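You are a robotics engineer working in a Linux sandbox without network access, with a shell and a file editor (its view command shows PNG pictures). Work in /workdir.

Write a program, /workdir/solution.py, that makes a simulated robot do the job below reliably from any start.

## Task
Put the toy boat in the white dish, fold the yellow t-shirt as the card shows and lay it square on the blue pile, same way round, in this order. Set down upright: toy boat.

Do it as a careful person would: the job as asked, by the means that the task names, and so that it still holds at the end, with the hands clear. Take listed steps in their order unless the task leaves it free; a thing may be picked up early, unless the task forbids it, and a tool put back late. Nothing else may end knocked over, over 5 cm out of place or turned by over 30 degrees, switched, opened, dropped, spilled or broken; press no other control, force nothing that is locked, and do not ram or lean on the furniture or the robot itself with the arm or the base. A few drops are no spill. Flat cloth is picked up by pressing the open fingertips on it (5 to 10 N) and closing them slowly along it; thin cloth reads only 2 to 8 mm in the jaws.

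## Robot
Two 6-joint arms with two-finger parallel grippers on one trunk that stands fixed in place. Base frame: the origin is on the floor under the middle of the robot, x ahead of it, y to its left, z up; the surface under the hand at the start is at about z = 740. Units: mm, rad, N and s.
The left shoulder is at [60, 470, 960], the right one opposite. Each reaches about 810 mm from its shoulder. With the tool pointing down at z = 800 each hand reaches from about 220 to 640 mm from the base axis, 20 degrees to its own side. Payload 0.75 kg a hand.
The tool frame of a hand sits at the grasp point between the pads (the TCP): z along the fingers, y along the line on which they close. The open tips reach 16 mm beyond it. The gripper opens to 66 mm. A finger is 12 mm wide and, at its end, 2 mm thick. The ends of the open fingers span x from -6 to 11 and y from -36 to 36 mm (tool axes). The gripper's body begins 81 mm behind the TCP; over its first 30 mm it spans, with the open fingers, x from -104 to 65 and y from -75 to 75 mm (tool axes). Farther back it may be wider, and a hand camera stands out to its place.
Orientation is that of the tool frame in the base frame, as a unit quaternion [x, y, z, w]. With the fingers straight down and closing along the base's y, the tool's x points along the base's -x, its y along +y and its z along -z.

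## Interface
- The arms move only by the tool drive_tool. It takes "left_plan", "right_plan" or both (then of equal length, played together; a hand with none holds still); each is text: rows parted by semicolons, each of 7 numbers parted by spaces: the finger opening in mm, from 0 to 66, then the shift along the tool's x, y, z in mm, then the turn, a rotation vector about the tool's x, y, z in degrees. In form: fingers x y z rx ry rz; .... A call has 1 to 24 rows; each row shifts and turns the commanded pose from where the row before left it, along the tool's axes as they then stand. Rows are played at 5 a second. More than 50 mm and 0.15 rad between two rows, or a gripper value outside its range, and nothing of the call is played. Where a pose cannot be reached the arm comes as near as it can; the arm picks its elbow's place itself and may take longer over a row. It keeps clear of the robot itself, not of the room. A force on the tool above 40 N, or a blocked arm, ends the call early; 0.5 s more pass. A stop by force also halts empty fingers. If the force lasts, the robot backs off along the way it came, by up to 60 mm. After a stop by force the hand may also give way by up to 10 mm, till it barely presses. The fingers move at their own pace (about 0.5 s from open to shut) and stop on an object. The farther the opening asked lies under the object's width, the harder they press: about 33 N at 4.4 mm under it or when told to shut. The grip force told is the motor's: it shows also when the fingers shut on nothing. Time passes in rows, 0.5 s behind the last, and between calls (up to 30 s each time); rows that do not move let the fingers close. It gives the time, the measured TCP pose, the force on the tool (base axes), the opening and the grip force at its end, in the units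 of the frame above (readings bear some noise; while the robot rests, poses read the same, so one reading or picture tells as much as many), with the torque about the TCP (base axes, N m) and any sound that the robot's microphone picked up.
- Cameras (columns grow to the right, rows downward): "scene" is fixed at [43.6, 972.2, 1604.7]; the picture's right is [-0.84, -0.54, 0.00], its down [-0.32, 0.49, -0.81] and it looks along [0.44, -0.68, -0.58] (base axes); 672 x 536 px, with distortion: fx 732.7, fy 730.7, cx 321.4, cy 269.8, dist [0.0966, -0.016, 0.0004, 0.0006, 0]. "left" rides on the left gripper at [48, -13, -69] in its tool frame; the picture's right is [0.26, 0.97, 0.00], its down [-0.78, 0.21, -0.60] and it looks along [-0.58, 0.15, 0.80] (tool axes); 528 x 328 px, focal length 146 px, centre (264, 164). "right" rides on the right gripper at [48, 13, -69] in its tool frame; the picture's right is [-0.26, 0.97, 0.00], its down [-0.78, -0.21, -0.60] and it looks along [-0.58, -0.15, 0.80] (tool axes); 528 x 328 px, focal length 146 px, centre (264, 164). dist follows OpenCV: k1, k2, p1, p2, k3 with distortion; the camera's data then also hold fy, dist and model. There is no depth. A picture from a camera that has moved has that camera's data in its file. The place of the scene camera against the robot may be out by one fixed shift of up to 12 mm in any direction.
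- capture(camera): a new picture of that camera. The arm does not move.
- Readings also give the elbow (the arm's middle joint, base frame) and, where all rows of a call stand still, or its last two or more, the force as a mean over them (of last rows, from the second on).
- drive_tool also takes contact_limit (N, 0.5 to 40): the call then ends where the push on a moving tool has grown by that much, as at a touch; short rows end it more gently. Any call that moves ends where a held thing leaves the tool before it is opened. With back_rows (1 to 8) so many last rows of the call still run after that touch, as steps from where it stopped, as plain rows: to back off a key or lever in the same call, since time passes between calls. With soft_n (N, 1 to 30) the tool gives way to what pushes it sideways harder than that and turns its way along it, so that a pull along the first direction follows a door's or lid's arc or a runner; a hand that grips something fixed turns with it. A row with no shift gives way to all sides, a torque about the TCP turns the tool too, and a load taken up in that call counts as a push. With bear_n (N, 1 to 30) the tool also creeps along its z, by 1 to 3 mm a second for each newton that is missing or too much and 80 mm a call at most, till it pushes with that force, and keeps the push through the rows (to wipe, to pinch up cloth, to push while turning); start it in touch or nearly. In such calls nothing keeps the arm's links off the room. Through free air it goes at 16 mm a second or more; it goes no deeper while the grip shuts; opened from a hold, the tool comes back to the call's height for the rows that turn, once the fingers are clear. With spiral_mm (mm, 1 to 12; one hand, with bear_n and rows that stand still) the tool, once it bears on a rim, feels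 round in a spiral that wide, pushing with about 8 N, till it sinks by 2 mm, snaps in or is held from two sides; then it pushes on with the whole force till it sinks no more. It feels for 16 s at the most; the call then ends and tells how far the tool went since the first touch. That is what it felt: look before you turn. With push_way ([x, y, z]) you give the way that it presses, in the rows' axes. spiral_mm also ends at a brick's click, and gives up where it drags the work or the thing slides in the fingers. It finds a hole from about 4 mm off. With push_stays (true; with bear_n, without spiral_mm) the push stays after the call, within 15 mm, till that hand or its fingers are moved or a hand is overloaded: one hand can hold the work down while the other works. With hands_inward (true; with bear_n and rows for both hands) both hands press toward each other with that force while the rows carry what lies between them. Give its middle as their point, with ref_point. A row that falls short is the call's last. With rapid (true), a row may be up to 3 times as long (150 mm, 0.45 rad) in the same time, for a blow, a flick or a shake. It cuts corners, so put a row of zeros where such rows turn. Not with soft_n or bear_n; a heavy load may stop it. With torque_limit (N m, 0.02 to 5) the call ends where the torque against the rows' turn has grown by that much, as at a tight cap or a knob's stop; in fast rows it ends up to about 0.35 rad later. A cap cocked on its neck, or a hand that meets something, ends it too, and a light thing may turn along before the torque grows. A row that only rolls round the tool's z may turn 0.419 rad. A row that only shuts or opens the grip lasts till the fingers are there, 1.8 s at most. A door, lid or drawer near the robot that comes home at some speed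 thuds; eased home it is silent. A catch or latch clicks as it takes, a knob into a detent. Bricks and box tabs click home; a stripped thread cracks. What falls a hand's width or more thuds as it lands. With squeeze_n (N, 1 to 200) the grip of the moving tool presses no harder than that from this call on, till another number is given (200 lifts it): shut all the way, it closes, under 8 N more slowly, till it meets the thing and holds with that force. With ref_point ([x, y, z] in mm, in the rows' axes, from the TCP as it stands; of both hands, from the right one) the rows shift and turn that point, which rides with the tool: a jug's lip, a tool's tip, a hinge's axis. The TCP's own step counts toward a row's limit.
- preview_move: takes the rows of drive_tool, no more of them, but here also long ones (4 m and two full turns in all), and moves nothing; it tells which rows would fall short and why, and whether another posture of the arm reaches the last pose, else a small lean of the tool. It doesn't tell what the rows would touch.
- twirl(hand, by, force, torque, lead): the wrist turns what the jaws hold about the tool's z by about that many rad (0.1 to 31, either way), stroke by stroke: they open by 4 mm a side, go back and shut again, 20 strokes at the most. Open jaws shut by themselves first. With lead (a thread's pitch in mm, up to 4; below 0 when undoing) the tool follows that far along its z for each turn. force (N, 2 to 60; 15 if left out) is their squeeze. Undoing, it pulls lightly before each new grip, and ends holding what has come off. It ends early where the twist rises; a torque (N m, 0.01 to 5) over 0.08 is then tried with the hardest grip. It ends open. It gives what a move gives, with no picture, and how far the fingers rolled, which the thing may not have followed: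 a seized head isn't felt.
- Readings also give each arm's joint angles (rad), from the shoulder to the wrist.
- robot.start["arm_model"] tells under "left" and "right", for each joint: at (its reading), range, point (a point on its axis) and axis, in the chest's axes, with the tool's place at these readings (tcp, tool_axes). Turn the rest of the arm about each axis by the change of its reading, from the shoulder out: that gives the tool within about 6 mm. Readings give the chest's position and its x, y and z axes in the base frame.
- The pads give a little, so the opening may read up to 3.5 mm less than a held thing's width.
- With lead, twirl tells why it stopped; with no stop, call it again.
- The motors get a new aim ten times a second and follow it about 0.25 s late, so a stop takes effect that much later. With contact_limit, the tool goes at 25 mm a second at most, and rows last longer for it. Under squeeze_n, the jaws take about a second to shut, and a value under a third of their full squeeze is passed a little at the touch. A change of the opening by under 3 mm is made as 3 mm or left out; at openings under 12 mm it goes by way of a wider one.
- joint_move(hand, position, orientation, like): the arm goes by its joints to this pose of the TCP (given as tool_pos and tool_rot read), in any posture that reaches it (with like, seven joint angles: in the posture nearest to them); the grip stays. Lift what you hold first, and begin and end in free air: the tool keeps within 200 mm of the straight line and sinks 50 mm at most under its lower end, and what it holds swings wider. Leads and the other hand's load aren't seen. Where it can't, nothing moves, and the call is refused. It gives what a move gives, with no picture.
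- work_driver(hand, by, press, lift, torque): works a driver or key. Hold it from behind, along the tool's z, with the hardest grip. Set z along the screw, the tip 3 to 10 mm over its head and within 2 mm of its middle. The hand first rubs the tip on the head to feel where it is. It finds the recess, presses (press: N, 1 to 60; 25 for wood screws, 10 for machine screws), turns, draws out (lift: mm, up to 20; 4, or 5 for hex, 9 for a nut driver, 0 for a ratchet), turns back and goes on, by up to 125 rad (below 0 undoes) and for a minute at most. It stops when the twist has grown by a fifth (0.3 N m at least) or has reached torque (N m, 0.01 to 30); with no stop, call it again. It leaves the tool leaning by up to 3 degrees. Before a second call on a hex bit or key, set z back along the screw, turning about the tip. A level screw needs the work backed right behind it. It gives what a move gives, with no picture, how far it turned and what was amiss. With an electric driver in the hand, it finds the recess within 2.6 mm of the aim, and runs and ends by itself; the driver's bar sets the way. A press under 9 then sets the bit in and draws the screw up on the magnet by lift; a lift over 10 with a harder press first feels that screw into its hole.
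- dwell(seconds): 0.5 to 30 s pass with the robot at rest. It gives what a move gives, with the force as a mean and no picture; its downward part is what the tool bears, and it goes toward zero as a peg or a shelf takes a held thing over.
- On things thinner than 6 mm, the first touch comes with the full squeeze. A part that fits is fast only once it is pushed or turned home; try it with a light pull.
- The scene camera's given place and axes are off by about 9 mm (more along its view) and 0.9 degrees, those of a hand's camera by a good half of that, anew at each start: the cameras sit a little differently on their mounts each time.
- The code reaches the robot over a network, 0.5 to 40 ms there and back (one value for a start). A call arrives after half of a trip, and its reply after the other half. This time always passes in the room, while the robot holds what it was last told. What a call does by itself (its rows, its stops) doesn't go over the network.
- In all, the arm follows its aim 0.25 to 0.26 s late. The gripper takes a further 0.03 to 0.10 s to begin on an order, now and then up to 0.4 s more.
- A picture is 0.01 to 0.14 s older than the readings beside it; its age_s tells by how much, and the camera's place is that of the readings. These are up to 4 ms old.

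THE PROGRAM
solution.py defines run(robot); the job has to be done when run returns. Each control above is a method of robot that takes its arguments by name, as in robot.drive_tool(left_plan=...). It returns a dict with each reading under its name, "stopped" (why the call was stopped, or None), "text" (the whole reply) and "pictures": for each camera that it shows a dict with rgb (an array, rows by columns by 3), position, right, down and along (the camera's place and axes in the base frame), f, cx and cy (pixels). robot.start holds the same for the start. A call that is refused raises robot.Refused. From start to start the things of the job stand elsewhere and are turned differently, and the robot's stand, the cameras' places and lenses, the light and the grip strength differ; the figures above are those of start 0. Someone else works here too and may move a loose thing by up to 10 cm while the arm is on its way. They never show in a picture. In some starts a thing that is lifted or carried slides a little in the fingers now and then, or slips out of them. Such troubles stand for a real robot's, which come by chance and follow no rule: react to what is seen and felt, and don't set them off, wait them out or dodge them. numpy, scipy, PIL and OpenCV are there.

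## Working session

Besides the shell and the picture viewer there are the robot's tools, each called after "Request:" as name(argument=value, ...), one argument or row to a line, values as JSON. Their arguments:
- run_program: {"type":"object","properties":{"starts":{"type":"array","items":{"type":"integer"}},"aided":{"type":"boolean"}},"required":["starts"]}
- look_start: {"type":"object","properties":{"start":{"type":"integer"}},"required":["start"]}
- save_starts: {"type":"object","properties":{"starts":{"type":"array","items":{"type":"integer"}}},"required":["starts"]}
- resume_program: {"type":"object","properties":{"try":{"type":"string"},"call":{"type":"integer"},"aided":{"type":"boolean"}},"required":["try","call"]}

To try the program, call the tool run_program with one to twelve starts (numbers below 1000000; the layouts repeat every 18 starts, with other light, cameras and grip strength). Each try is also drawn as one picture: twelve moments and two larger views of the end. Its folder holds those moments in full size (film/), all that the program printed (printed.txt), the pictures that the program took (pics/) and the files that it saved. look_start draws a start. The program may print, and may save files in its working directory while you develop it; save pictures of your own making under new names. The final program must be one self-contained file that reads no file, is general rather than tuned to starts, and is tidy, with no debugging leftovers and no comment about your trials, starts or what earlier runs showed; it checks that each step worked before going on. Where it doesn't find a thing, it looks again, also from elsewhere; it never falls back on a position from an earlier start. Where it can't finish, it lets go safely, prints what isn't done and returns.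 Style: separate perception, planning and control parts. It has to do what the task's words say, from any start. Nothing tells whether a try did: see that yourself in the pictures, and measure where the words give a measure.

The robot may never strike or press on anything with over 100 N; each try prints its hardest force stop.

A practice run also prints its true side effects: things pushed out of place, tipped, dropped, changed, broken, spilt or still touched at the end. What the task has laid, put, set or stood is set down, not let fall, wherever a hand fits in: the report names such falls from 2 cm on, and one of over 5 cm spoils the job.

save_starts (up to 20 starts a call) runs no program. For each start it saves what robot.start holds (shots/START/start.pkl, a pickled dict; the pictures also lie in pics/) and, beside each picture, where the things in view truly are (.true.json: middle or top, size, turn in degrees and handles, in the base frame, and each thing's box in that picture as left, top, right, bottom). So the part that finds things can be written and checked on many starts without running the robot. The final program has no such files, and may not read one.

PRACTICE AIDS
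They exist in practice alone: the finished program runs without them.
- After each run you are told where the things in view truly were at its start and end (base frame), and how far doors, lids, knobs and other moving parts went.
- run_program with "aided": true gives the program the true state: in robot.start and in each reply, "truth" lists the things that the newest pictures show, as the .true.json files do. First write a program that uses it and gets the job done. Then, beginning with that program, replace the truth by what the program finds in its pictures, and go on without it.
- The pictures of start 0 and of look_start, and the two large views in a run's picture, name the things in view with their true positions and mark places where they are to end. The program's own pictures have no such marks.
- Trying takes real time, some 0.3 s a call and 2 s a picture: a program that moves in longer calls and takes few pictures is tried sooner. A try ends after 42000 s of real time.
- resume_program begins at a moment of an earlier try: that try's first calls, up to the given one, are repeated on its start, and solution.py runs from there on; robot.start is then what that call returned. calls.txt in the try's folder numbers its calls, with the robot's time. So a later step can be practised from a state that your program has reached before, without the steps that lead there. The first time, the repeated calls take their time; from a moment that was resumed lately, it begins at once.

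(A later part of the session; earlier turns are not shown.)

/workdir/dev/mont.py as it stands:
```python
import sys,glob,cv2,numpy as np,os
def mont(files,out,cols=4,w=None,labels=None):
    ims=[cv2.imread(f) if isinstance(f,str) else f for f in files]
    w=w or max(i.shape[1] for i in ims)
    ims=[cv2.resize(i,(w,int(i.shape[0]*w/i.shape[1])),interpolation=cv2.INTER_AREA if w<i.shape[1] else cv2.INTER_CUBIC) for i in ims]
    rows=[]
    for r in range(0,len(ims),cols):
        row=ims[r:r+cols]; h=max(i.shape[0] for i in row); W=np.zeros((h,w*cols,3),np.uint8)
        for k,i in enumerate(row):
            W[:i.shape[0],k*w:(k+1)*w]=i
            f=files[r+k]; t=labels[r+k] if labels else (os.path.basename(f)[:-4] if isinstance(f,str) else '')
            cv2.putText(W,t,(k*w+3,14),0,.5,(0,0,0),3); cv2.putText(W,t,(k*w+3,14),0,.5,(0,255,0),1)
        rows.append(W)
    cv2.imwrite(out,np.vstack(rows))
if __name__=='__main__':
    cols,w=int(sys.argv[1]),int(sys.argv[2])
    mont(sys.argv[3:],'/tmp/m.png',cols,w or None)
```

```bash
cd /workdir/dev; cat src/p85_stack.py; cat exp.py; cat o.sh; cat ed.py
```

```text
# ======================================================================================
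# The job: onto the pile
# ======================================================================================

BOTH_FLAPS = 4.0


class Stacker:
    """Turns the folded shirt over onto the pile.

    A pile that the right hand can't reach is slid nearer for that time; `home` is where it stood.
    """

    def __init__(self, bench, hands):
        self.bench, self.hands, self.arms = bench, hands, bench.arms
        self.home = None

    def view(self, box):
        return [shot for u in (-50, 45) for shot in self.bench.look({"left": at_height(box.world((u, 0)), PILE_TOP)}, 390, box.yaw)]

    def find_pile(self):
        """Measures the pile from straight above."""
        pile = self.bench.room.pile
        for _ in range(3):
            blue = largest(blue_mask(self.view(pile), PILE_TOP - 6))
            if CLOTH.area(blue) < 15000:
                raise Trouble("the pile can't be seen")
            seen, pile = pile, folded_box(blue, pile.yaw)
            print('pile', pile, DBG.R.truth.get('folded blue t-shirt', {}).get('centre'), DBG.R.truth.get('folded blue t-shirt', {}).get('yaw'))  #DBG
            if norm(seen.centre - pile.centre) < 20:
                break
        self.bench.room = self.bench.room._replace(pile=pile)

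    def push_pile(self, place):
        """Slides the pile sideways along the table."""
        arms, room = self.arms, self.bench.room
        self.home = self.home or room.pile
        first, last = pushing_poses(room.pile, place)
        self.bench.travel({"left": moved(first, UP * 90)}, {"left": OPEN})
        arms.move(Leg({"left": moved(first, UP * 6)}, step=25))
        arms.settle(["left"], tries=1)
        arms.move(Leg({"left": first}), Leg({"left": last}, step=10))
        print('pushed', room.pile.local(place.centre), arms.tip('left') - tip_of(last), arms.force['left'])  #DBG
        back = moved(last, unit(first.p - last.p) * 26)
        arms.move(Leg({"left": back}, step=20), Leg({"left": moved(back, UP * 100)}))
        self.bench.room = room._replace(pile=place)

    def fetch_pile(self, paths):
        self.find_pile()
        for _ in range(3):
            pile = self.bench.room.pile
            place = plan_pile_place(pile, paths)
            if norm(place.centre - pile.centre) < 7:
                return
            self.push_pile(place._replace(centre=place.world((0, -10))))
            self.find_pile()

    def return_pile(self):
        if self.home is not None and abs(self.bench.room.pile.local(self.home.centre)[1]) > 15:
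            self.push_pile(self.home)

    def take_fold(self, package, grasps):
        """Pinches the fold; a hand that has only the outer layer takes it again, nearer to the side."""
        hands = self.hands
        for again in (True, False):
            hands.pinch(grasps, 60)
            hands.carry(hands.shift(UP * 30, 12))
            print('fold held', self.arms.opening)  #DBG
            thin = [hand for hand in HANDS if self.arms.opening[hand] < BOTH_FLAPS]
            if not (thin and again):
                return
            hands.carry(hands.shift(-UP * 26, 12))
            hands.release(thin, opening=50)
            grasps = {hand: grasp._replace(point=grasp.point + turned((-10, -6 * MIRROR[hand]), package.yaw))
                      for hand, grasp in grasps.items()}

    def turn_over(self, package, grasps, grips):
        """Lifts the package by its fold, and lays it collar first so that its underside comes up."""
        hands, paths = self.hands, laying_paths(grips)
        self.fetch_pile(paths)
        self.take_fold(package, grasps)
        pile = self.bench.room.pile
        (first, _, height), span = (paths["left"][0] + paths["right"][0]) / 2, grips["left"][1] - grips["right"][1]
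        hands.carry(hands.pair(package, 0, span, TABLE_Z + height - 45, 22), hands.pair(package, -30, span, PILE_TOP + height, 22))
        print('hanging', self.arms.opening, grips)  #DBG
        hands.carry(hands.pair(pile, first, span, PILE_TOP + height, 34),
                    hands.leg({hand: over_pile(pile, paths[hand][0]) for hand in HANDS}))
        DBG.scene('over'); DBG.hands('over')  #DBG
        for k, step in enumerate((12, 22, 22, 14), 1):
            hands.carry(hands.leg({hand: over_pile(pile, paths[hand][k]) for hand in HANDS}, step))
            if k == 2: DBG.scene('mid'); DBG.hands('mid')  #DBG
        self.arms.settle(HANDS, 5.0, 1)
        print('laid', *[(self.arms.tip(h) - hands.tips[h], self.arms.opening[h]) for h in HANDS])  #DBG
        if DBG.lift_first: return hands.release(opening=24, away=dict.fromkeys(HANDS, turned((-14, 0), pile.yaw)))  #DBG
        hands.slide_off({hand: over_pile(pile, paths[hand][-1]) for hand in HANDS})

    def inspect(self):
        """What is amiss with the shirt on the pile."""
        pile = self.bench.room.pile
        cloth = Cloth(self.view(pile), self.bench.room, PILE_TOP + 16)
        package = folded_box(cloth.mask, pile.yaw)
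        print('on pile', package, pile, 'off', pile.local(package.centre), round(np.degrees(package.yaw - pile.yaw), 1), round(misplacement(package, pile), 1))  #DBG
        DBG.show('pile', cloth, [], [traced(np.vstack([b.corners(), b.corners()[:1]])) for b in (package, pile)])  #DBG
        return flaws(package, cloth, pile)

    def clear(self):
        """Lifts the shirt off the pile by a shoulder, so that it falls open, and puts the pile back."""
        hands, pile = self.hands, self.bench.room.pile
        for _ in range(3):
            yellow = CLOTH.depth(yellow_mask(self.view(pile), PILE_TOP + 10)) > 14
            on_pile = CLOTH.xy[yellow & (pile.distance(CLOTH.xy) < -22)]
            if len(on_pile) == 0:
                break
            point = on_pile[np.argmax(pile.local(on_pile) @ (1, -0.5))]
            try:
                hands.pinch({"left": Grasp(point, pile.yaw + np.pi)}, 36, PILE_TOP)
                hands.carry(hands.shift(UP * 120, 25), hands.leg({"left": at_height(pile.world((0, -40)), TABLE_Z + 470)}))
            except Mishap as mishap:
                print("Trying again:", mishap)
            hands.put_down()
        self.find_pile()
        self.return_pile()


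# ======================================================================================
# The whole job
# ======================================================================================

ATTEMPTS = 4


def fold_and_stack(bench, boat_job):
    """Spreads, folds and stacks the shirt, and starts over as long as the result isn't neat."""
    hands = ClothHands(bench)
    stacker, amiss = Stacker(bench, hands), []
    try:
        for _ in range(ATTEMPTS):
            if amiss:
                print("Folding the shirt again:", "; ".join(amiss))
                stacker.clear()
            try:
                frame = Spreader(bench, hands).run()
                boat_job.run()
                stacker.turn_over(*Folder(bench, hands, frame).run())
                amiss = stacker.inspect()
            except Mishap as mishap:
                amiss = [str(mishap)]
                hands.put_down()
            if not amiss:
                return
        raise Trouble("; ".join(amiss))
    finally:
        hands.put_down()
        stacker.return_pile()


def run(robot):
    bench = Bench(robot)
    DBG.bench = bench  #DBG
    undone = ["the toy boat is not in the dish", "the t-shirt is not folded neatly on the pile"]
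    try:
        boat_job = BoatJob(bench, bench.survey())
        DBG.surveyed()  #DBG
        boat_job.run()
        del undone[0]
        fold_and_stack(bench, boat_job)
        print("Done.")
    except (Trouble, robot.Refused) as trouble:
        print(f"Not done: {' and '.join(undone)} ({trouble}).")
        DBG.trace()  #DBG
    bench.withdraw()
import sys; sys.path.insert(0,'/workdir/dev')
from harness import *
from core import *
from viz import *
import traceback,core
class _Room:
    def __new__(c,*a): return Room(*(a[:3]+a[-1:]))
class _U(pickle.Unpickler):
    def find_class(s,m,n): return _Room if n=='Room' else super().find_class(m,n)
def unp(f): return _U(open(f,'rb')).load()
WORK=Grid((120,-460),(720,480),1.25)
def overview(B,R,tag,c=-140,z=745):
    S=[]
    for x in (250,490):
        S+=B.look({'left':np.array([x,c+150,z]),'right':np.array([x,c-150,z])},400,0.0)
    save(B,R,tag,S,z); return S
def save(B,R,tag,S,z=745):
    m,q=mosaic(S,WORK,z); im=top(m,scale=170); axes(im,WORK); t=R.truth.get('yellow t-shirt')
    if t:
        for i,p in enumerate(t['own_corners']): dot(im,WORK,p,t=str(i))
        dot(im,WORK,t['neck'],t='n')
    cv2.imwrite(f'm_{tag}.png',im)
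    slim=[]
    for s in S:
        import copy; s=copy.copy(s); s.colour=s.colour.astype(np.float16); s.free=s.free.astype(np.float16); slim.append(s)
    pickle.dump((slim,t,B.room),open(f's_{tag}.pkl','wb'))
    R.say(tag,{k:v for k,v in (t or {}).items() if k not in('box','name','corners')})
def scene(R,tag):
    p=R.capture(camera='scene')['pictures']['scene']; cv2.imwrite(f'v_{tag}.png',np.asarray(p['rgb'])[...,::-1])
def prefix(robot,boat=True):
    R=Spy(robot); B=Bench(R); S=B.survey(); pickle.dump(B.dump+(R.truth,),open('survey.pkl','wb')); R.say('surveyed')
    pickle.dump((B.eyes.errors,B.eyes.free,B.eyes.tint,B.room),open('bench.pkl','wb'))
    if boat:
        try: BoatJob(B,S).run()
        except Exception: traceback.print_exc(file=sys.stdout)
        R.say('boat done',R.truth.get('toy boat'))
    return R,B,S
def keys(R):
    t=R.truth['yellow t-shirt']; return np.array(t['own_corners']),np.array(t['neck']),np.array(t['centre'])

def resumed(robot,src):
    R=Spy(robot); R.start=R.dwell(seconds=0.5); B=Bench(R)
    E,free,tint,B.room=unp(f'/workdir/runs/{src}/bench.pkl'); pickle.dump((E,free,tint,B.room),open('bench.pkl','wb'))
    B.arms.set_offsets({h:E[h][:6] for h in HANDS}); ey=Eyes.__new__(Eyes); ey.arms,ey.errors,ey.free,ey.tint=B.arms,E,free,tint; B.eyes=ey
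    R.capture(camera='left'); R.capture(camera='right')
    return R,B,ClothHands(B)
def two(x,y,s,z): return {'left':np.array([x,y+s/2,z],float),'right':np.array([x,y-s/2,z],float)}
def arc(C,ends,height,step=22,n=6,zend=752):
    t=C.tips(); L=[]
    for a in np.linspace(0,np.pi,n+1)[1:]:
        L.append(C.leg({h:at_height(t[h][:2]+(ends[h][:2]-t[h][:2])*(1-np.cos(a))/2,745+(zend-745)*min(1,2*a/np.pi)+(height[h] if isinstance(height,dict) else height)*np.sin(a)) for h in ends},step))
    return L
def near(B,R,tag,p=(400,-150),hand='right'):
    S=B.look({hand:np.array([p[0]-110,p[1],745.])},400,0.0)+B.look({hand:np.array([p[0]+110,p[1],745.])},400,0.0); save(B,R,tag,S); return S
def ymask(S,grid=WORK,z=748):
    m,q=mosaic(S,grid,z); return ndimage.binary_fill_holes(largest(grid.closed(grid.opened(is_yellow(m)&(q>0),3),4)))
def one(B,R,tag,p,d=330,hand='right',z=748):
    S=B.look({hand:at_height(p,745.)},d,0.0); save(B,R,tag,S,z); return S
V=lambda *a: np.array(a,float)
RUN=int(os.getcwd().split('/')[-1].split('_')[0]) if '_start' in os.getcwd() else 0
def show(R,tag,cl,S,B,marks=(),lines=()):
    G=Grid((120,-520),(720,420),1.5) if 'pile' not in tag and tag!='st' else Grid(B.room.pile.centre-(160,250),B.room.pile.centre+(160,250),0.8); m,q=mosaic(S,G,cl.z if hasattr(cl,'z') else 750); im=top(m,scale=170); axes(im,G); t=R.truth.get('yellow t-shirt')
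    if t:
        for i,p in enumerate(t['own_corners']): dot(im,G,p,t=str(i))
        dot(im,G,t['neck'],t='n')
    for p in marks: dot(im,G,p,(255,0,0),3)
    for L in lines:
        for p in L: dot(im,G,p,(0,150,0),1)
    cv2.imwrite(f'm_{tag}.png',im); import copy; slim=[]
    for s in S:
        s=copy.copy(s); s.colour=s.colour.astype(np.float16); s.free=s.free.astype(np.float16); slim.append(s)
    pickle.dump((slim,t,B.room),open(f's_{tag}.pkl','wb'))
    R.say(tag,*[(t or {}).get(k) for k in('own_corners','neck','top_z')])
def load(f):
    S,t,room=unp(f'/workdir/runs/{f}.pkl')
    for s in S: s.colour=s.colour.astype(np.float32); s.free=s.free.astype(np.float32)
    return S,t,room

def hook(R,B):
    n=[0]
    def sh(tag,cl,marks=(),lines=()):
        n[0]+=1; show(R,f'{n[0]:02d}{tag}',cl,cl.shots,B,marks,lines)
    def sc(tag):
        n[0]+=1; scene(R,f'{n[0]:02d}{tag}'); t=R.truth.get('yellow t-shirt') or {}
        R.say(tag,t.get('own_corners'),t.get('neck'),*[B.arms.tip(h) for h in HANDS],list(B.arms.opening.values()))
    def hs(tag):
        S=[B.eyes.shoot(h) for h in HANDS]; pickle.dump((S,R.truth.get('yellow t-shirt'),B.room),open(f'h_{tag}.pkl','wb'))
    DBG.show=sh; DBG.scene=sc; DBG.R=R; DBG.hands=hs
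def stereo(R,B,tag='st'):
    p=B.room.pile; S=[]
    for u,v,dyaw in ((-70,60,0),(-70,-60,0),(0,0,0),(-110,0,0)):
        S+=B.look({'left':at_height(p.world((u,v)),800.)},290,p.yaw+dyaw)
    show(R,tag,None,S,B); R.say('pile',R.truth.get('folded blue t-shirt'))

def whole(robot,attempts=1,variant=None,stop=None):
    R=Spy(robot); core.ATTEMPTS=attempts; DBG.R=R; DBG.variant=R.no%3 if variant is None else variant; DBG.lift_first=R.no%2
    def surveyed():
        B=DBG.bench; hook(R,B); pickle.dump((B.eyes.errors,B.eyes.free,B.eyes.tint,B.room),open('bench.pkl','wb')); R.say('surveyed',B.room.pile,R.truth.get('folded blue t-shirt'))
    DBG.surveyed=surveyed; DBG.trace=lambda: traceback.print_exc(file=sys.stdout)
    if stop: core.fold_and_stack=stop
    try: core.run(R)
    except Exception: traceback.print_exc(file=sys.stdout)
    try:
        B=DBG.bench
        if not stop: stereo(R,B); B.withdraw()
    except Exception: traceback.print_exc(file=sys.stdout)
    R.say('end',R.truth.get('toy boat'))
#!/bin/bash
for d in "$@"; do echo "== $d"; sed 's/array//g; s/np.float64//g; s/[()]//g; s/  */ /g' /workdir/runs/$d/out.txt | cut -c1-${W:-230} | grep -v "${X:-^boat\|^grip\|^down}"; done
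def sub(p,*pairs):
    p='/workdir/dev/src/'+p; s=open(p).read()
    for a,b in zip(pairs[::2],pairs[1::2]):
        assert a in s,(p,a[:60]); s=s.replace(a,b,1)
    open(p,'w').write(s)
def between(p,a,b,new):
    p='/workdir/dev/src/'+p; s=open(p).read(); i=s.index(a); j=s.index(b,i) if b else len(s)
    open(p,'w').write(s[:i]+new+s[j:])
```

```bash
cd /workdir/dev; cat hm.py; cat t35.py; ls ../runs/030_start24; ls ../runs | tail -40 | tr '\n' ' '
```

```text
"""height maps on the pile: python3 hm.py RUN…"""
from exp import *
from mont import mont
import re
def relief(S,frame,G,zs):
    class W: xy=frame.world(G.xy); shape=G.shape
    costs=[]
    for z in zs:
        P=[flatten(s,W,z) for s in S]; f=[]
        for p,q in P:
            g=np.log(np.maximum(p,0.02)); g=cv2.GaussianBlur(g,None,0.8)-cv2.GaussianBlur(g,None,4); g/=np.sqrt(cv2.GaussianBlur((g*g).sum(2),None,4)+1e-5)[...,None]; f.append(g*(q>0)[...,None])
        c=sum((a*b).sum(2) for a,b in itertools.combinations(f,2)); costs.append(cv2.GaussianBlur(c,None,4))
    costs=ndimage.gaussian_filter1d(np.array(costs),0.7,axis=0); H=zs[costs.argmax(0)]; H=ndimage.median_filter(H,5)
    class W2: xy=frame.world(G.xy); shape=G.shape
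    out=np.zeros(G.shape+(3,),np.float32)
    for z in np.unique(H): out[H==z]=mosaic(S,W2,z,1)[0][H==z]
    return H,out
if __name__=='__main__':
    ims=[];names=[]
    for run in sys.argv[1:]:
        S,t,room=load(f'{run}/s_st'); l=[l for l in open(f'/workdir/runs/{run}/out.txt') if '] pile {' in l][-1]; b=eval(l[l.index('{'):]); fr=Frame(V(*b['centre'][:2]),np.radians(b['yaw']+90))
        G=Grid((-150,-140),(150,140),1.5); H,out=relief(S,fr,G,np.arange(738.,850,2.5))
        im=cv2.resize(top(out,scale=170),None,fx=2,fy=2,interpolation=cv2.INTER_CUBIC); hv=cv2.resize(cv2.applyColorMap(np.clip((H-772)*4,0,255).astype(np.uint8)[::-1,::-1],cv2.COLORMAP_JET),None,fx=2,fy=2)
        for i in (im,hv): cv2.polylines(i,[px(G,V(*[(a*114.5,c*94.5) for a,c in((1,1),(1,-1),(-1,-1),(-1,1))]))*2],True,(255,255,255),1)
        Y=is_yellow(out)&(H>770); print(run,'top',t['top_z'],'pct',np.percentile(H[ndimage.binary_erosion(Y,iterations=4)],[5,25,50,75,95,99.5])-782 if Y.sum()>2000 else '')
        ims+=[im,hv]; names+=[run[4:],'']
    mont(ims,'/tmp/m.png',4,376,names)
from exp import *
import glob,re,ast
num=lambda s: np.array([float(x) for x in re.findall(r'-?\d+\.?\d*',s)])
X=[]
for d in sorted(sum((glob.glob(f'../runs/{a}_*') for a in sys.argv[1:]),[])):
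    if not os.path.exists(d+'/out.txt'): continue
    tips={}; e={}
    for l in open(d+'/out.txt'):
        l=l.replace('np.float64','').replace('array','')
        m=re.match(r'\[\d+ t=.*?\] (\d\d)?(package|over|mid|pile) (\[\[.*?\]\]) (\[.*?\])(.*)',l)
        if m: e[m[2]]=(num(m[4]),num(m[5]),num(m[3]).reshape(4,3))
        if l.startswith('  shut'):
            for h,r in re.findall(r"\('(left|right)',(.*?\]\), \(\[.*?\]\))",l): v=num(r); tips[h]=v[2:5]+v[5:8]
        if l.startswith('frame'): v=num(l); fr=Frame(v[:2],np.radians(v[2]))
        if l.startswith('package'): v=num(l); box=Box(v[:2],v[2],v[3:5])
        if l.startswith('hanging'): hg=num(l); T=dict(tips)
        if l.startswith('pile Box'): v=num(l); pile=Box(v[:2],v[2],v[3:5]); tp=Frame(v[5:7],np.radians(v[8]+90)) if len(v)>8 else pile
        if m and m[2]=='pile' and 'over' in e:
            gf=Frame((T['left']+T['right'])[:2]/2,heading(T['left']-T['right'])-np.pi/2)
            n0=gf.local(e['package'][0]); est=gf.local(fr.world((20,0))); L,Rr=e['over'][1][:3],e['over'][1][3:6]
            ax=unit(L-Rr); dn=e['over'][0]-(L+Rr)/2; n1=dn@ax; mid=tp.local((L+Rr)/2)
            print('%-12s table true %4.0f %4.0f est %4.0f | span %3.0f>%3.0f dz %3.0f hang(grip) %4.0f len %3.0f | mid v %3.0f neck over %4.0f final %4.0f %4.0f | open %.1f %.1f boxyaw %.1f'%(os.path.basename(d),*n0,est[1],norm(T['left']-T['right']),norm(L-Rr),(L-Rr)[2],n1,-dn[2],mid[1],tp.local(e['over'][0])[1],*tp.local(e['pile'][0]),hg[0],hg[1],np.degrees(box.yaw-fr.yaw))); e={}
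bench.pkl
calls.log
calls.txt
film.png
h_mid.pkl
h_over.pkl
m_01tips.png
m_03hem.png
m_05flat.png
m_06fold.png
m_07fold.png
m_08fold.png
m_09fold.png
m_11package.png
m_14pile.png
m_st.png
out.txt
printed.txt
s_01tips.pkl
s_03hem.pkl
s_05flat.pkl
s_06fold.pkl
s_07fold.pkl
s_08fold.pkl
s_09fold.pkl
s_11package.pkl
s_14pile.pkl
s_st.pkl
solution.py
texts.log
v_02stretch.png
v_04hem.png
v_10hemdown.png
v_12over.png
v_13mid.png
027_start11 027_start16 027_start3 027_start8 028_start0 028_start1 028_start10 028_start11 028_start2 028_start3 028_start4 028_start5 028_start6 028_start7 028_start8 028_start9 029_start12 029_start13 029_start14 029_start15 029_start16 029_start17 029_start18 029_start19 029_start20 029_start21 029_start22 029_start23 030_start24 030_start25 030_start26 030_start27 030_start28 030_start29 030_start30 030_start31 030_start32 030_start35 030_start39 030_start40 
```

```bash
cd /workdir/dev; cat harness.py; cat build.py; cat t14.py; nproc; free -g
```

```text
import re,os,sys,time,pickle,json
os.environ['OMP_NUM_THREADS']=os.environ['OPENBLAS_NUM_THREADS']='1'
import numpy as np, cv2
cv2.setNumThreads(1)
np.set_printoptions(precision=1,suppress=True,linewidth=220)
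class Spy:
    def __init__(s,robot):
        s._r=robot; s.start=robot.start; s.Refused=robot.Refused; s.n=0; s.t0=time.time(); s.t=robot.start.get('time_s',0)
        s.truth={}; s._truth(robot.start); s.f=open('calls.log','w',buffering=1); s.limit=1e9; s.tx=open('texts.log','w',buffering=1)
        sys.stdout=open('out.txt','w',buffering=1)
        s.no=int(os.getcwd().split('start')[-1].split('_')[0])
    def _truth(s,r):
        seen=set()
        for t in r.get('truth',[]):
            k=t['name']+('_top' if 'top' in t else '')
            if k=='folded blue t-shirt' and t['centre'][2]<760: continue
            s.truth[k]=t
    def __getattr__(s,name):
        f=getattr(s._r,name)
        def g(**kw):
            if time.time()-s.t0>s.limit: raise SystemExit
            r=f(**kw); s.n+=1; s._truth(r); s.t=r.get('time_s',s.t); s.last=r
            s.f.write(json.dumps(dict(n=s.n,name=name,real=round(time.time()-s.t0,1),kw=kw,r={k:v for k,v in r.items() if k not in('pictures','text','truth')},shirt=s.truth.get('yellow t-shirt') if name=='capture' else None))+'\n')
            if name!='capture': s.tx.write(f'{s.n} {name} '+' '.join(k for k in kw if 'plan' not in k)+' | '+' / '.join(l for l in r.get('text','').split('\n') if not re.match(r'(left|right|chest|time_s|truth)[_ :]',l))[:600]+'\n')
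            if r.get('stopped'): s.say('STOPPED',r['stopped'])
            return r
        return g
    def say(s,*a): print(f'[{s.n} t={s.t} r={time.time()-s.t0:.0f}]',*a)
import glob,re,sys
src=''.join(open(f).read() for f in sorted(glob.glob('/workdir/dev/src/p*.py')))
open('/workdir/dev/core.py','w').write(src)
final=''.join(l for l in src.splitlines(True) if '#DBG' not in l).rstrip()+'\n'
open('/workdir/dev/final.py','w').write(final)
from mock import *
rng=np.random.default_rng(int(sys.argv[1]) if len(sys.argv)>1 else 0)
for s,(room,heap) in rooms.items():
    R,B,C=bench(room); o=io.StringIO(); err=''; t0=time.time(); DBG.variant=s%3; DBG.lift_first=s%2; DBG.R=R; R.truth={}
    with contextlib.redirect_stdout(o):
        try:
            S=Spreader(B,C); f=S.flat
            hf=Frame(np.array([720.,-150])+rng.normal(0,15,2),np.pi+rng.normal(0,0.2))
            S.lay_flat(hem_grasps(fake(hf.world(SHIRT_FOOTPRINT)),room,hf,True)) if takeable(room,hem_grasps(fake(hf.world(SHIRT_FOOTPRINT)),room,hf,True)) else print('nolay again')
            f=Frame(f.centre+rng.normal(0,8,2)+(8,-12),f.yaw+rng.normal(0.03,0.03))
            F=Folder(B,C,f)
            def look(outline):
                F.view(90); F.view(340)
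                F.cloth=fake(F.frame.world(SHIRT_FOOTPRINT if outline is not STRIP_OUTLINE else [(0,93),(432,80),(432,-80),(0,-93),(100,-115),(150,-93)][:4]))
            F.look=look; F.sides(); F.trim(); F.hem(); f=F.frame
            box=Box(f.world((112,0)),f.yaw,V(222,182)); c=fake(box.corners()); c.shots=[]; C0=core.Cloth; core.Cloth=lambda *a: c
            pk=F.package(); core.Cloth=C0
            K=Stacker(B,C); K.find_pile=lambda: K.view(B.room.pile); K.turn_over(*pk); K.view(B.room.pile)
            d=B.room.pile.local(K.home.centre)[1] if K.home else 0
            p=B.room.pile; core.yellow_mask=lambda *a,it=iter([CLOTH.fill(p.corners())]): next(it,np.zeros(CLOTH.shape,bool))
            K.clear(); B.withdraw()
            err=' off %.0f'%d+''.join(l for l in o.getvalue().splitlines() if 'again' in l)
        except Exception as e: err=' '.join(l.split(', in ')[-1] for l in traceback.format_exc().splitlines() if ', in ' in l)+repr(e)+o.getvalue()[-200:]
    print(s,f.centre,round(np.degrees(f.yaw)),'t %.0f held %.0f near %.0f'%(R.t,R.held,min([hand_gap(*p.values()) for p in R.trace]+[999])),round(time.time()-t0,1),err)
2
               total        used        free      shared  buff/cache   available
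Mem:               3           0           3           0           0           3
Swap:              0           0           0
```

```bash
cd /workdir/dev; python3 build.py; python3 t35.py 028 029 030; python3 hm.py 030_start24 030_start26 030_start27 030_start28 028_start8 028_start6
```

```text
028_start0   table true -185    5 est   12 | span 135>135 dz  -1 hang(grip)    7 len 191 | mid v   8 neck over   11 final   99   28 | open 8.4 6.1 boxyaw -0.6
028_start10  table true -196   17 est   26 | span 129>136 dz   9 hang(grip)   23 len 202 | mid v  13 neck over   51 final  119   55 | open 8.2 7.6 boxyaw -4.9
028_start2   table true -196   -0 est   -5 | span 169>173 dz  -6 hang(grip)   40 len 221 | mid v  -0 neck over   32 final   87   34 | open 4.0 4.3 boxyaw -10.2
028_start4   table true -203   -1 est   -8 | span 159>153 dz  -4 hang(grip)   10 len 200 | mid v  -2 neck over    5 final   96   25 | open 4.5 7.8 boxyaw -4.4
028_start5   table true -200    6 est    8 | span 134>139 dz   3 hang(grip)  -20 len 192 | mid v   0 neck over  -18 final   91  -20 | open 7.0 8.3 boxyaw -5.1
028_start6   table true -204   21 est   11 | span 150>157 dz   6 hang(grip)   45 len 211 | mid v   2 neck over   55 final   88   56 | open 6.8 7.2 boxyaw -5.7
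028_start8   table true -200   30 est   24 | span 137>148 dz   5 hang(grip)   45 len 212 | mid v   1 neck over   53 final  120   65 | open 7.8 6.0 boxyaw -7.1
028_start9   table true -186    5 est    6 | span 135>144 dz   2 hang(grip)  -17 len 195 | mid v  -0 neck over  -13 final   69  -27 | open 7.4 4.0 boxyaw -8.8
029_start12  table true -163    9 est   13 | span 159>167 dz  -2 hang(grip)   69 len 190 | mid v  -1 neck over   65 final  107   85 | open 5.8 4.0 boxyaw -3.4
029_start13  table true -175   14 est   15 | span 145>150 dz   3 hang(grip)  -12 len 174 | mid v   1 neck over   -7 final   70  -12 | open 7.6 8.7 boxyaw -3.0
029_start15  table true -168   10 est   -0 | span 152>153 dz  28 hang(grip)    4 len 175 | mid v   1 neck over   38 final   83   43 | open 7.3 8.2 boxyaw -20.6
029_start16  table true -157   30 est   18 | span 144>143 dz   9 hang(grip)   -4 len 172 | mid v  -1 neck over    6 final   86   15 | open 8.0 8.4 boxyaw -4.7
029_start17  table true -158   35 est   30 | span 176>177 dz   7 hang(grip)   10 len 159 | mid v  -0 neck over   16 final   88   19 | open 6.8 7.6 boxyaw -6.2
029_start18  table true -167   12 est   24 | span 160>162 dz  -3 hang(grip)    5 len 166 | mid v   9 neck over   10 final   75   14 | open 7.8 8.1 boxyaw -5.9
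029_start19  table true -170    4 est   14 | span 152>151 dz  -3 hang(grip)   -1 len 174 | mid v   1 neck over   -4 final   83    1 | open 6.5 7.9 boxyaw -0.7
029_start23  table true -176   18 est   23 | span 167>171 dz  12 hang(grip)   -3 len 177 | mid v  -3 neck over    6 final   79    9 | open 7.1 6.2 boxyaw -9.6
030_start24  table true -198   22 est   19 | span 147>156 dz -14 hang(grip)   16 len 195 | mid v   5 neck over    4 final   95   -2 | open 8.4 7.6 boxyaw 0.2
030_start25  table true -182   22 est   12 | span 140>146 dz   8 hang(grip)   28 len 175 | mid v   4 neck over   42 final   81   45 | open 7.0 7.0 boxyaw -5.8
030_start26  table true -188   17 est   20 | span 146>152 dz -11 hang(grip)    1 len 190 | mid v   8 neck over   -5 final  101    2 | open 8.4 8.0 boxyaw 0.2
030_start27  table true -177   11 est    8 | span 148>156 dz   7 hang(grip)   -6 len 193 | mid v   2 neck over    4 final  108   -1 | open 7.7 7.7 boxyaw -7.9
030_start28  table true -176   21 est   17 | span 143>150 dz   8 hang(grip)   -2 len 185 | mid v   5 neck over   13 final   95   14 | open 5.5 3.5 boxyaw -2.4
030_start32  table true -167   23 est   22 | span 142>148 dz  -3 hang(grip)   14 len 182 | mid v  -1 neck over    9 final   98   11 | open 7.2 8.1 boxyaw 0.3
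030_start35  table true -161  -17 est  -17 | span 157>158 dz   8 hang(grip)   59 len 198 | mid v  -1 neck over   68 final  102   91 | open 7.6 2.4 boxyaw -7.8
030_start24 top 831.0 pct [ 3.5 21.  28.5 31.  36.  43.5]
030_start26 top 831.0 pct [ 8.5 23.5 31.  33.5 41.  43.5]
030_start27 top 823.0 pct [13.5 28.5 33.5 38.5 41.  43.5]
030_start28 top 827.0 pct [11.  23.5 31.  36.  43.5 46. ]
028_start8 top 829.0 pct [16.  23.5 31.  38.5 46.  48.5]
028_start6 top 837.0 pct [18.5 26.  31.  36.  43.5 51. ]
```

View /tmp/m.png

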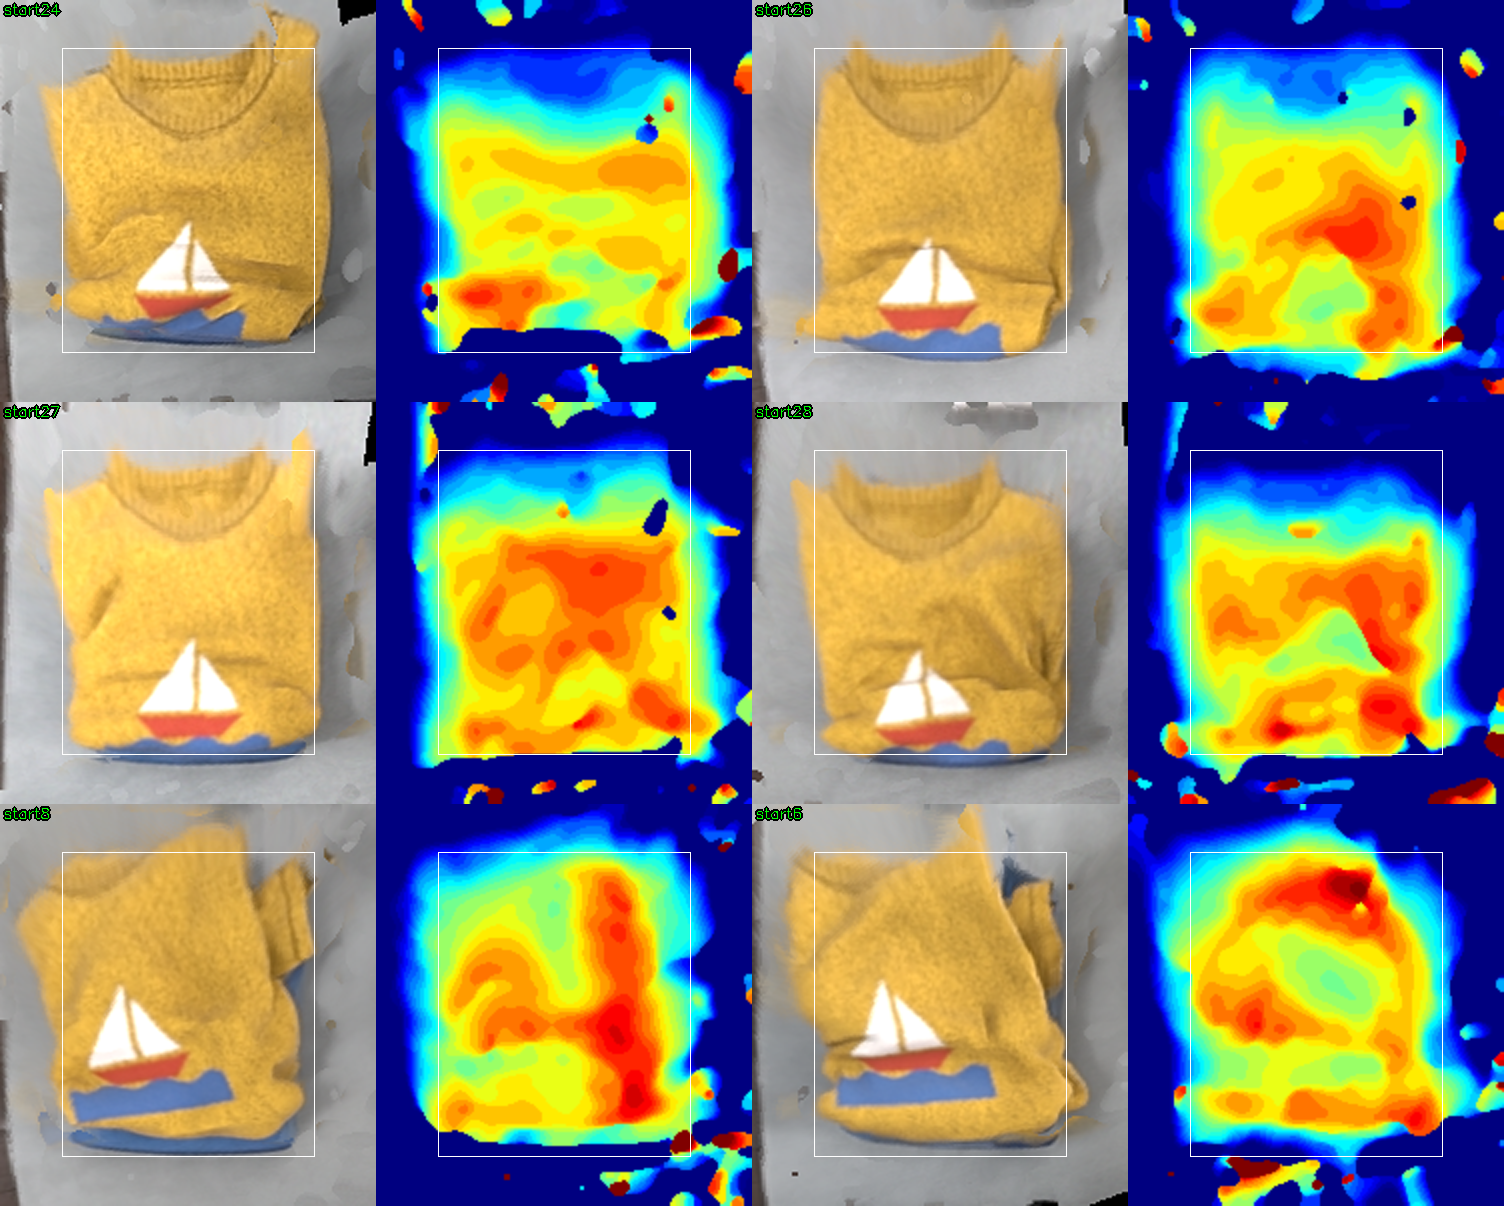

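```bash
cd /workdir/dev; cat mock.py; cat t34.py; cat t29.py
```

```text
from exp import *
import io,contextlib,core
class Fake:
    """A robot that follows its commands exactly; records the closest approach of the two grippers."""
    class Refused(Exception): pass
    def __init__(s):
        s.P={h:parked(h) for h in HANDS}; s.o={h:66. for h in HANDS}; s.t=0.; s.held=0.; s.start=s.last=s.reply(); s.near=1e9; s.lean=0; s.trace=[]
    def reply(s):
        r={'time_s':s.t,'stopped':None,'text':''}
        for h in HANDS: r.update({h+'_tool_pos':s.P[h].p,h+'_tool_rot':Rotation.from_matrix(s.P[h].R).as_quat(),h+'_opening':max(s.o[h],3.),h+'_wrist_force':[0,0,0],h+'_grasp_force':0})
        s.last=r; return r
    def drive_tool(s,**kw):
        rows={h:[np.array(r.split(),float) for r in kw[h+'_plan'].split(';')] for h in HANDS if h+'_plan' in kw}
        n=len(list(rows.values())[0]); k=3 if kw.get('rapid') else 1; t=s.t
        for i in range(n):
            for h in rows:
                r=rows[h][i]; assert norm(r[1:4])<=50*k and np.radians(norm(r[4:]))<=0.15*k,(r,kw.keys())
                s.P[h]=Pose(s.P[h].p+s.P[h].R@r[1:4],s.P[h].R@from_rotvec(np.radians(r[4:]))); s.o[h]=r[0]
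            b={h:[s.P[h].p+s.P[h].R@np.array(c) for c in itertools.product((-90,0,65),(-70,0,70),(-85,-130))] for h in HANDS}
            s.near=min(s.near,norm(np.array(b['left'])[:,None]-np.array(b['right'])).min()); s.trace.append(dict(s.P))
        s.t+=n*0.2+0.5
        if min(s.o.values())<1: s.held+=s.t-t
        return s.reply()
    def joint_move(s,hand,position,orientation):
        s.P[hand]=Pose(np.array(position),Rotation.from_quat(orientation).as_matrix()); s.t+=0.8; return s.reply()
def bench(room):
    R=Fake(); B=Bench(R); B.room=room; B.arms.adrift=set()
    class E:
        def shoot(s,h): return None
    B.eyes=E(); DBG.show=lambda *a,**k:None; DBG.scene=lambda *a:None
    return R,B,ClothHands(B)
def fake(poly):
    c=Cloth.__new__(Cloth); c.mask=CLOTH.fill(np.asarray(poly,float)); c.points=CLOTH.xy[c.mask]; c.depth_map=CLOTH.depth(c.mask); return c
rooms=unp('/workdir/dev/rooms.pkl'); DBG.variant=0
DBG.hands=lambda *a:None; DBG.lift_first=0
from exp import *
from mont import mont
import glob,io,contextlib
def rooms():
    out={}
    for f in sorted(glob.glob('../runs/02[89]_*/s_01*.pkl')+glob.glob('../runs/02[89]_*/s_02*.pkl')+glob.glob('../runs/030_*/s_01*.pkl')):
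        n=int(f.split('start')[1].split('/')[0]); out[n]=f[8:-4]
    return out
D=pickle.load(open('states.pkl','rb')); R={n:D[k] for n,k in rooms().items() if k in D}
WA=np.array([(200,-100),(450,90),(570,10),(650,-120),(680,-280),(400,-480),(200,-400)])
if __name__=='__main__':
    G=Grid((140,-520),(860,520),2.5); ims=[];ns=[]
    away=-ROOM.depth(ROOM.fill(WA))
    for n in sorted(R,key=lambda n:(n%18,n)):
        cl,t,room,_,_=R[n]; c=ROOM.sample(away,along_sides(room.dish,0)).min()
        if c>90: continue
        im=np.full(G.shape+(3,),255,np.uint8); axes(im,G)
        for p in cl.points[::5]: dot(im,G,p,(0,200,255),1)
        poly(im,G,room.table,(0,0,0)); poly(im,G,room.card.corners(),(100,100,100)); poly(im,G,room.pile.corners(),(255,0,0)); poly(im,G,room.dish.corners(),(0,0,255)); poly(im,G,WA,(200,200,200))
        with contextlib.redirect_stdout(io.StringIO()): f=plan_flat_lay(room); s=plan_strip(room,f,V(125,215))
        poly(im,G,f.world(SHIRT_FOOTPRINT),(0,160,0)); poly(im,G,s.world(V((0,91),(432,78),(432,-78),(0,-91))),(200,0,200))
        ims.append(im); ns.append('%d L%d c%d'%(n,n%18,c))
    mont(ims,'/tmp/m.png',4,416,ns)
from mock import *
rng=np.random.default_rng(0)
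for s in (2,3,4,6,11,12,14,16,0):
    room=rooms[s][0]
    with contextlib.redirect_stdout(io.StringIO()): f=plan_flat_lay(room)
    print(s,f.centre,round(np.degrees(f.yaw)),room.dish.centre)
    for k in range(5):
        g=Frame(f.centre+rng.normal(0,7,2)+(7,-13),f.yaw+rng.normal(0.035,0.03))
        with contextlib.redirect_stdout(io.StringIO()): st=plan_strip(room,g,V(120,208))
        d=lambda h,p,F=st: norm(F.world(p)-SHOULDER[h][:2])
        print('    ',g.centre,round(np.degrees(g.yaw)),'pull',g.local(st.centre),round(np.degrees(st.yaw-g.yaw)),st.centre,'pinch %.0f Lhem %.0f Larc %.0f Ldown %.0f Rhem %.0f dish %.0f pile %.0f'%(d('left',(415,140),g),d('left',(420,70)),d('left',(412,25)),spare_reach('left',at_height(st.world((40,66)),784)),d('right',(420,-70)),room.dish.distance(st.world(SIDE_SEAM+(20,0))).min(),room.pile.distance(st.world(SIDE_SEAM+(20,0))).min()))
```

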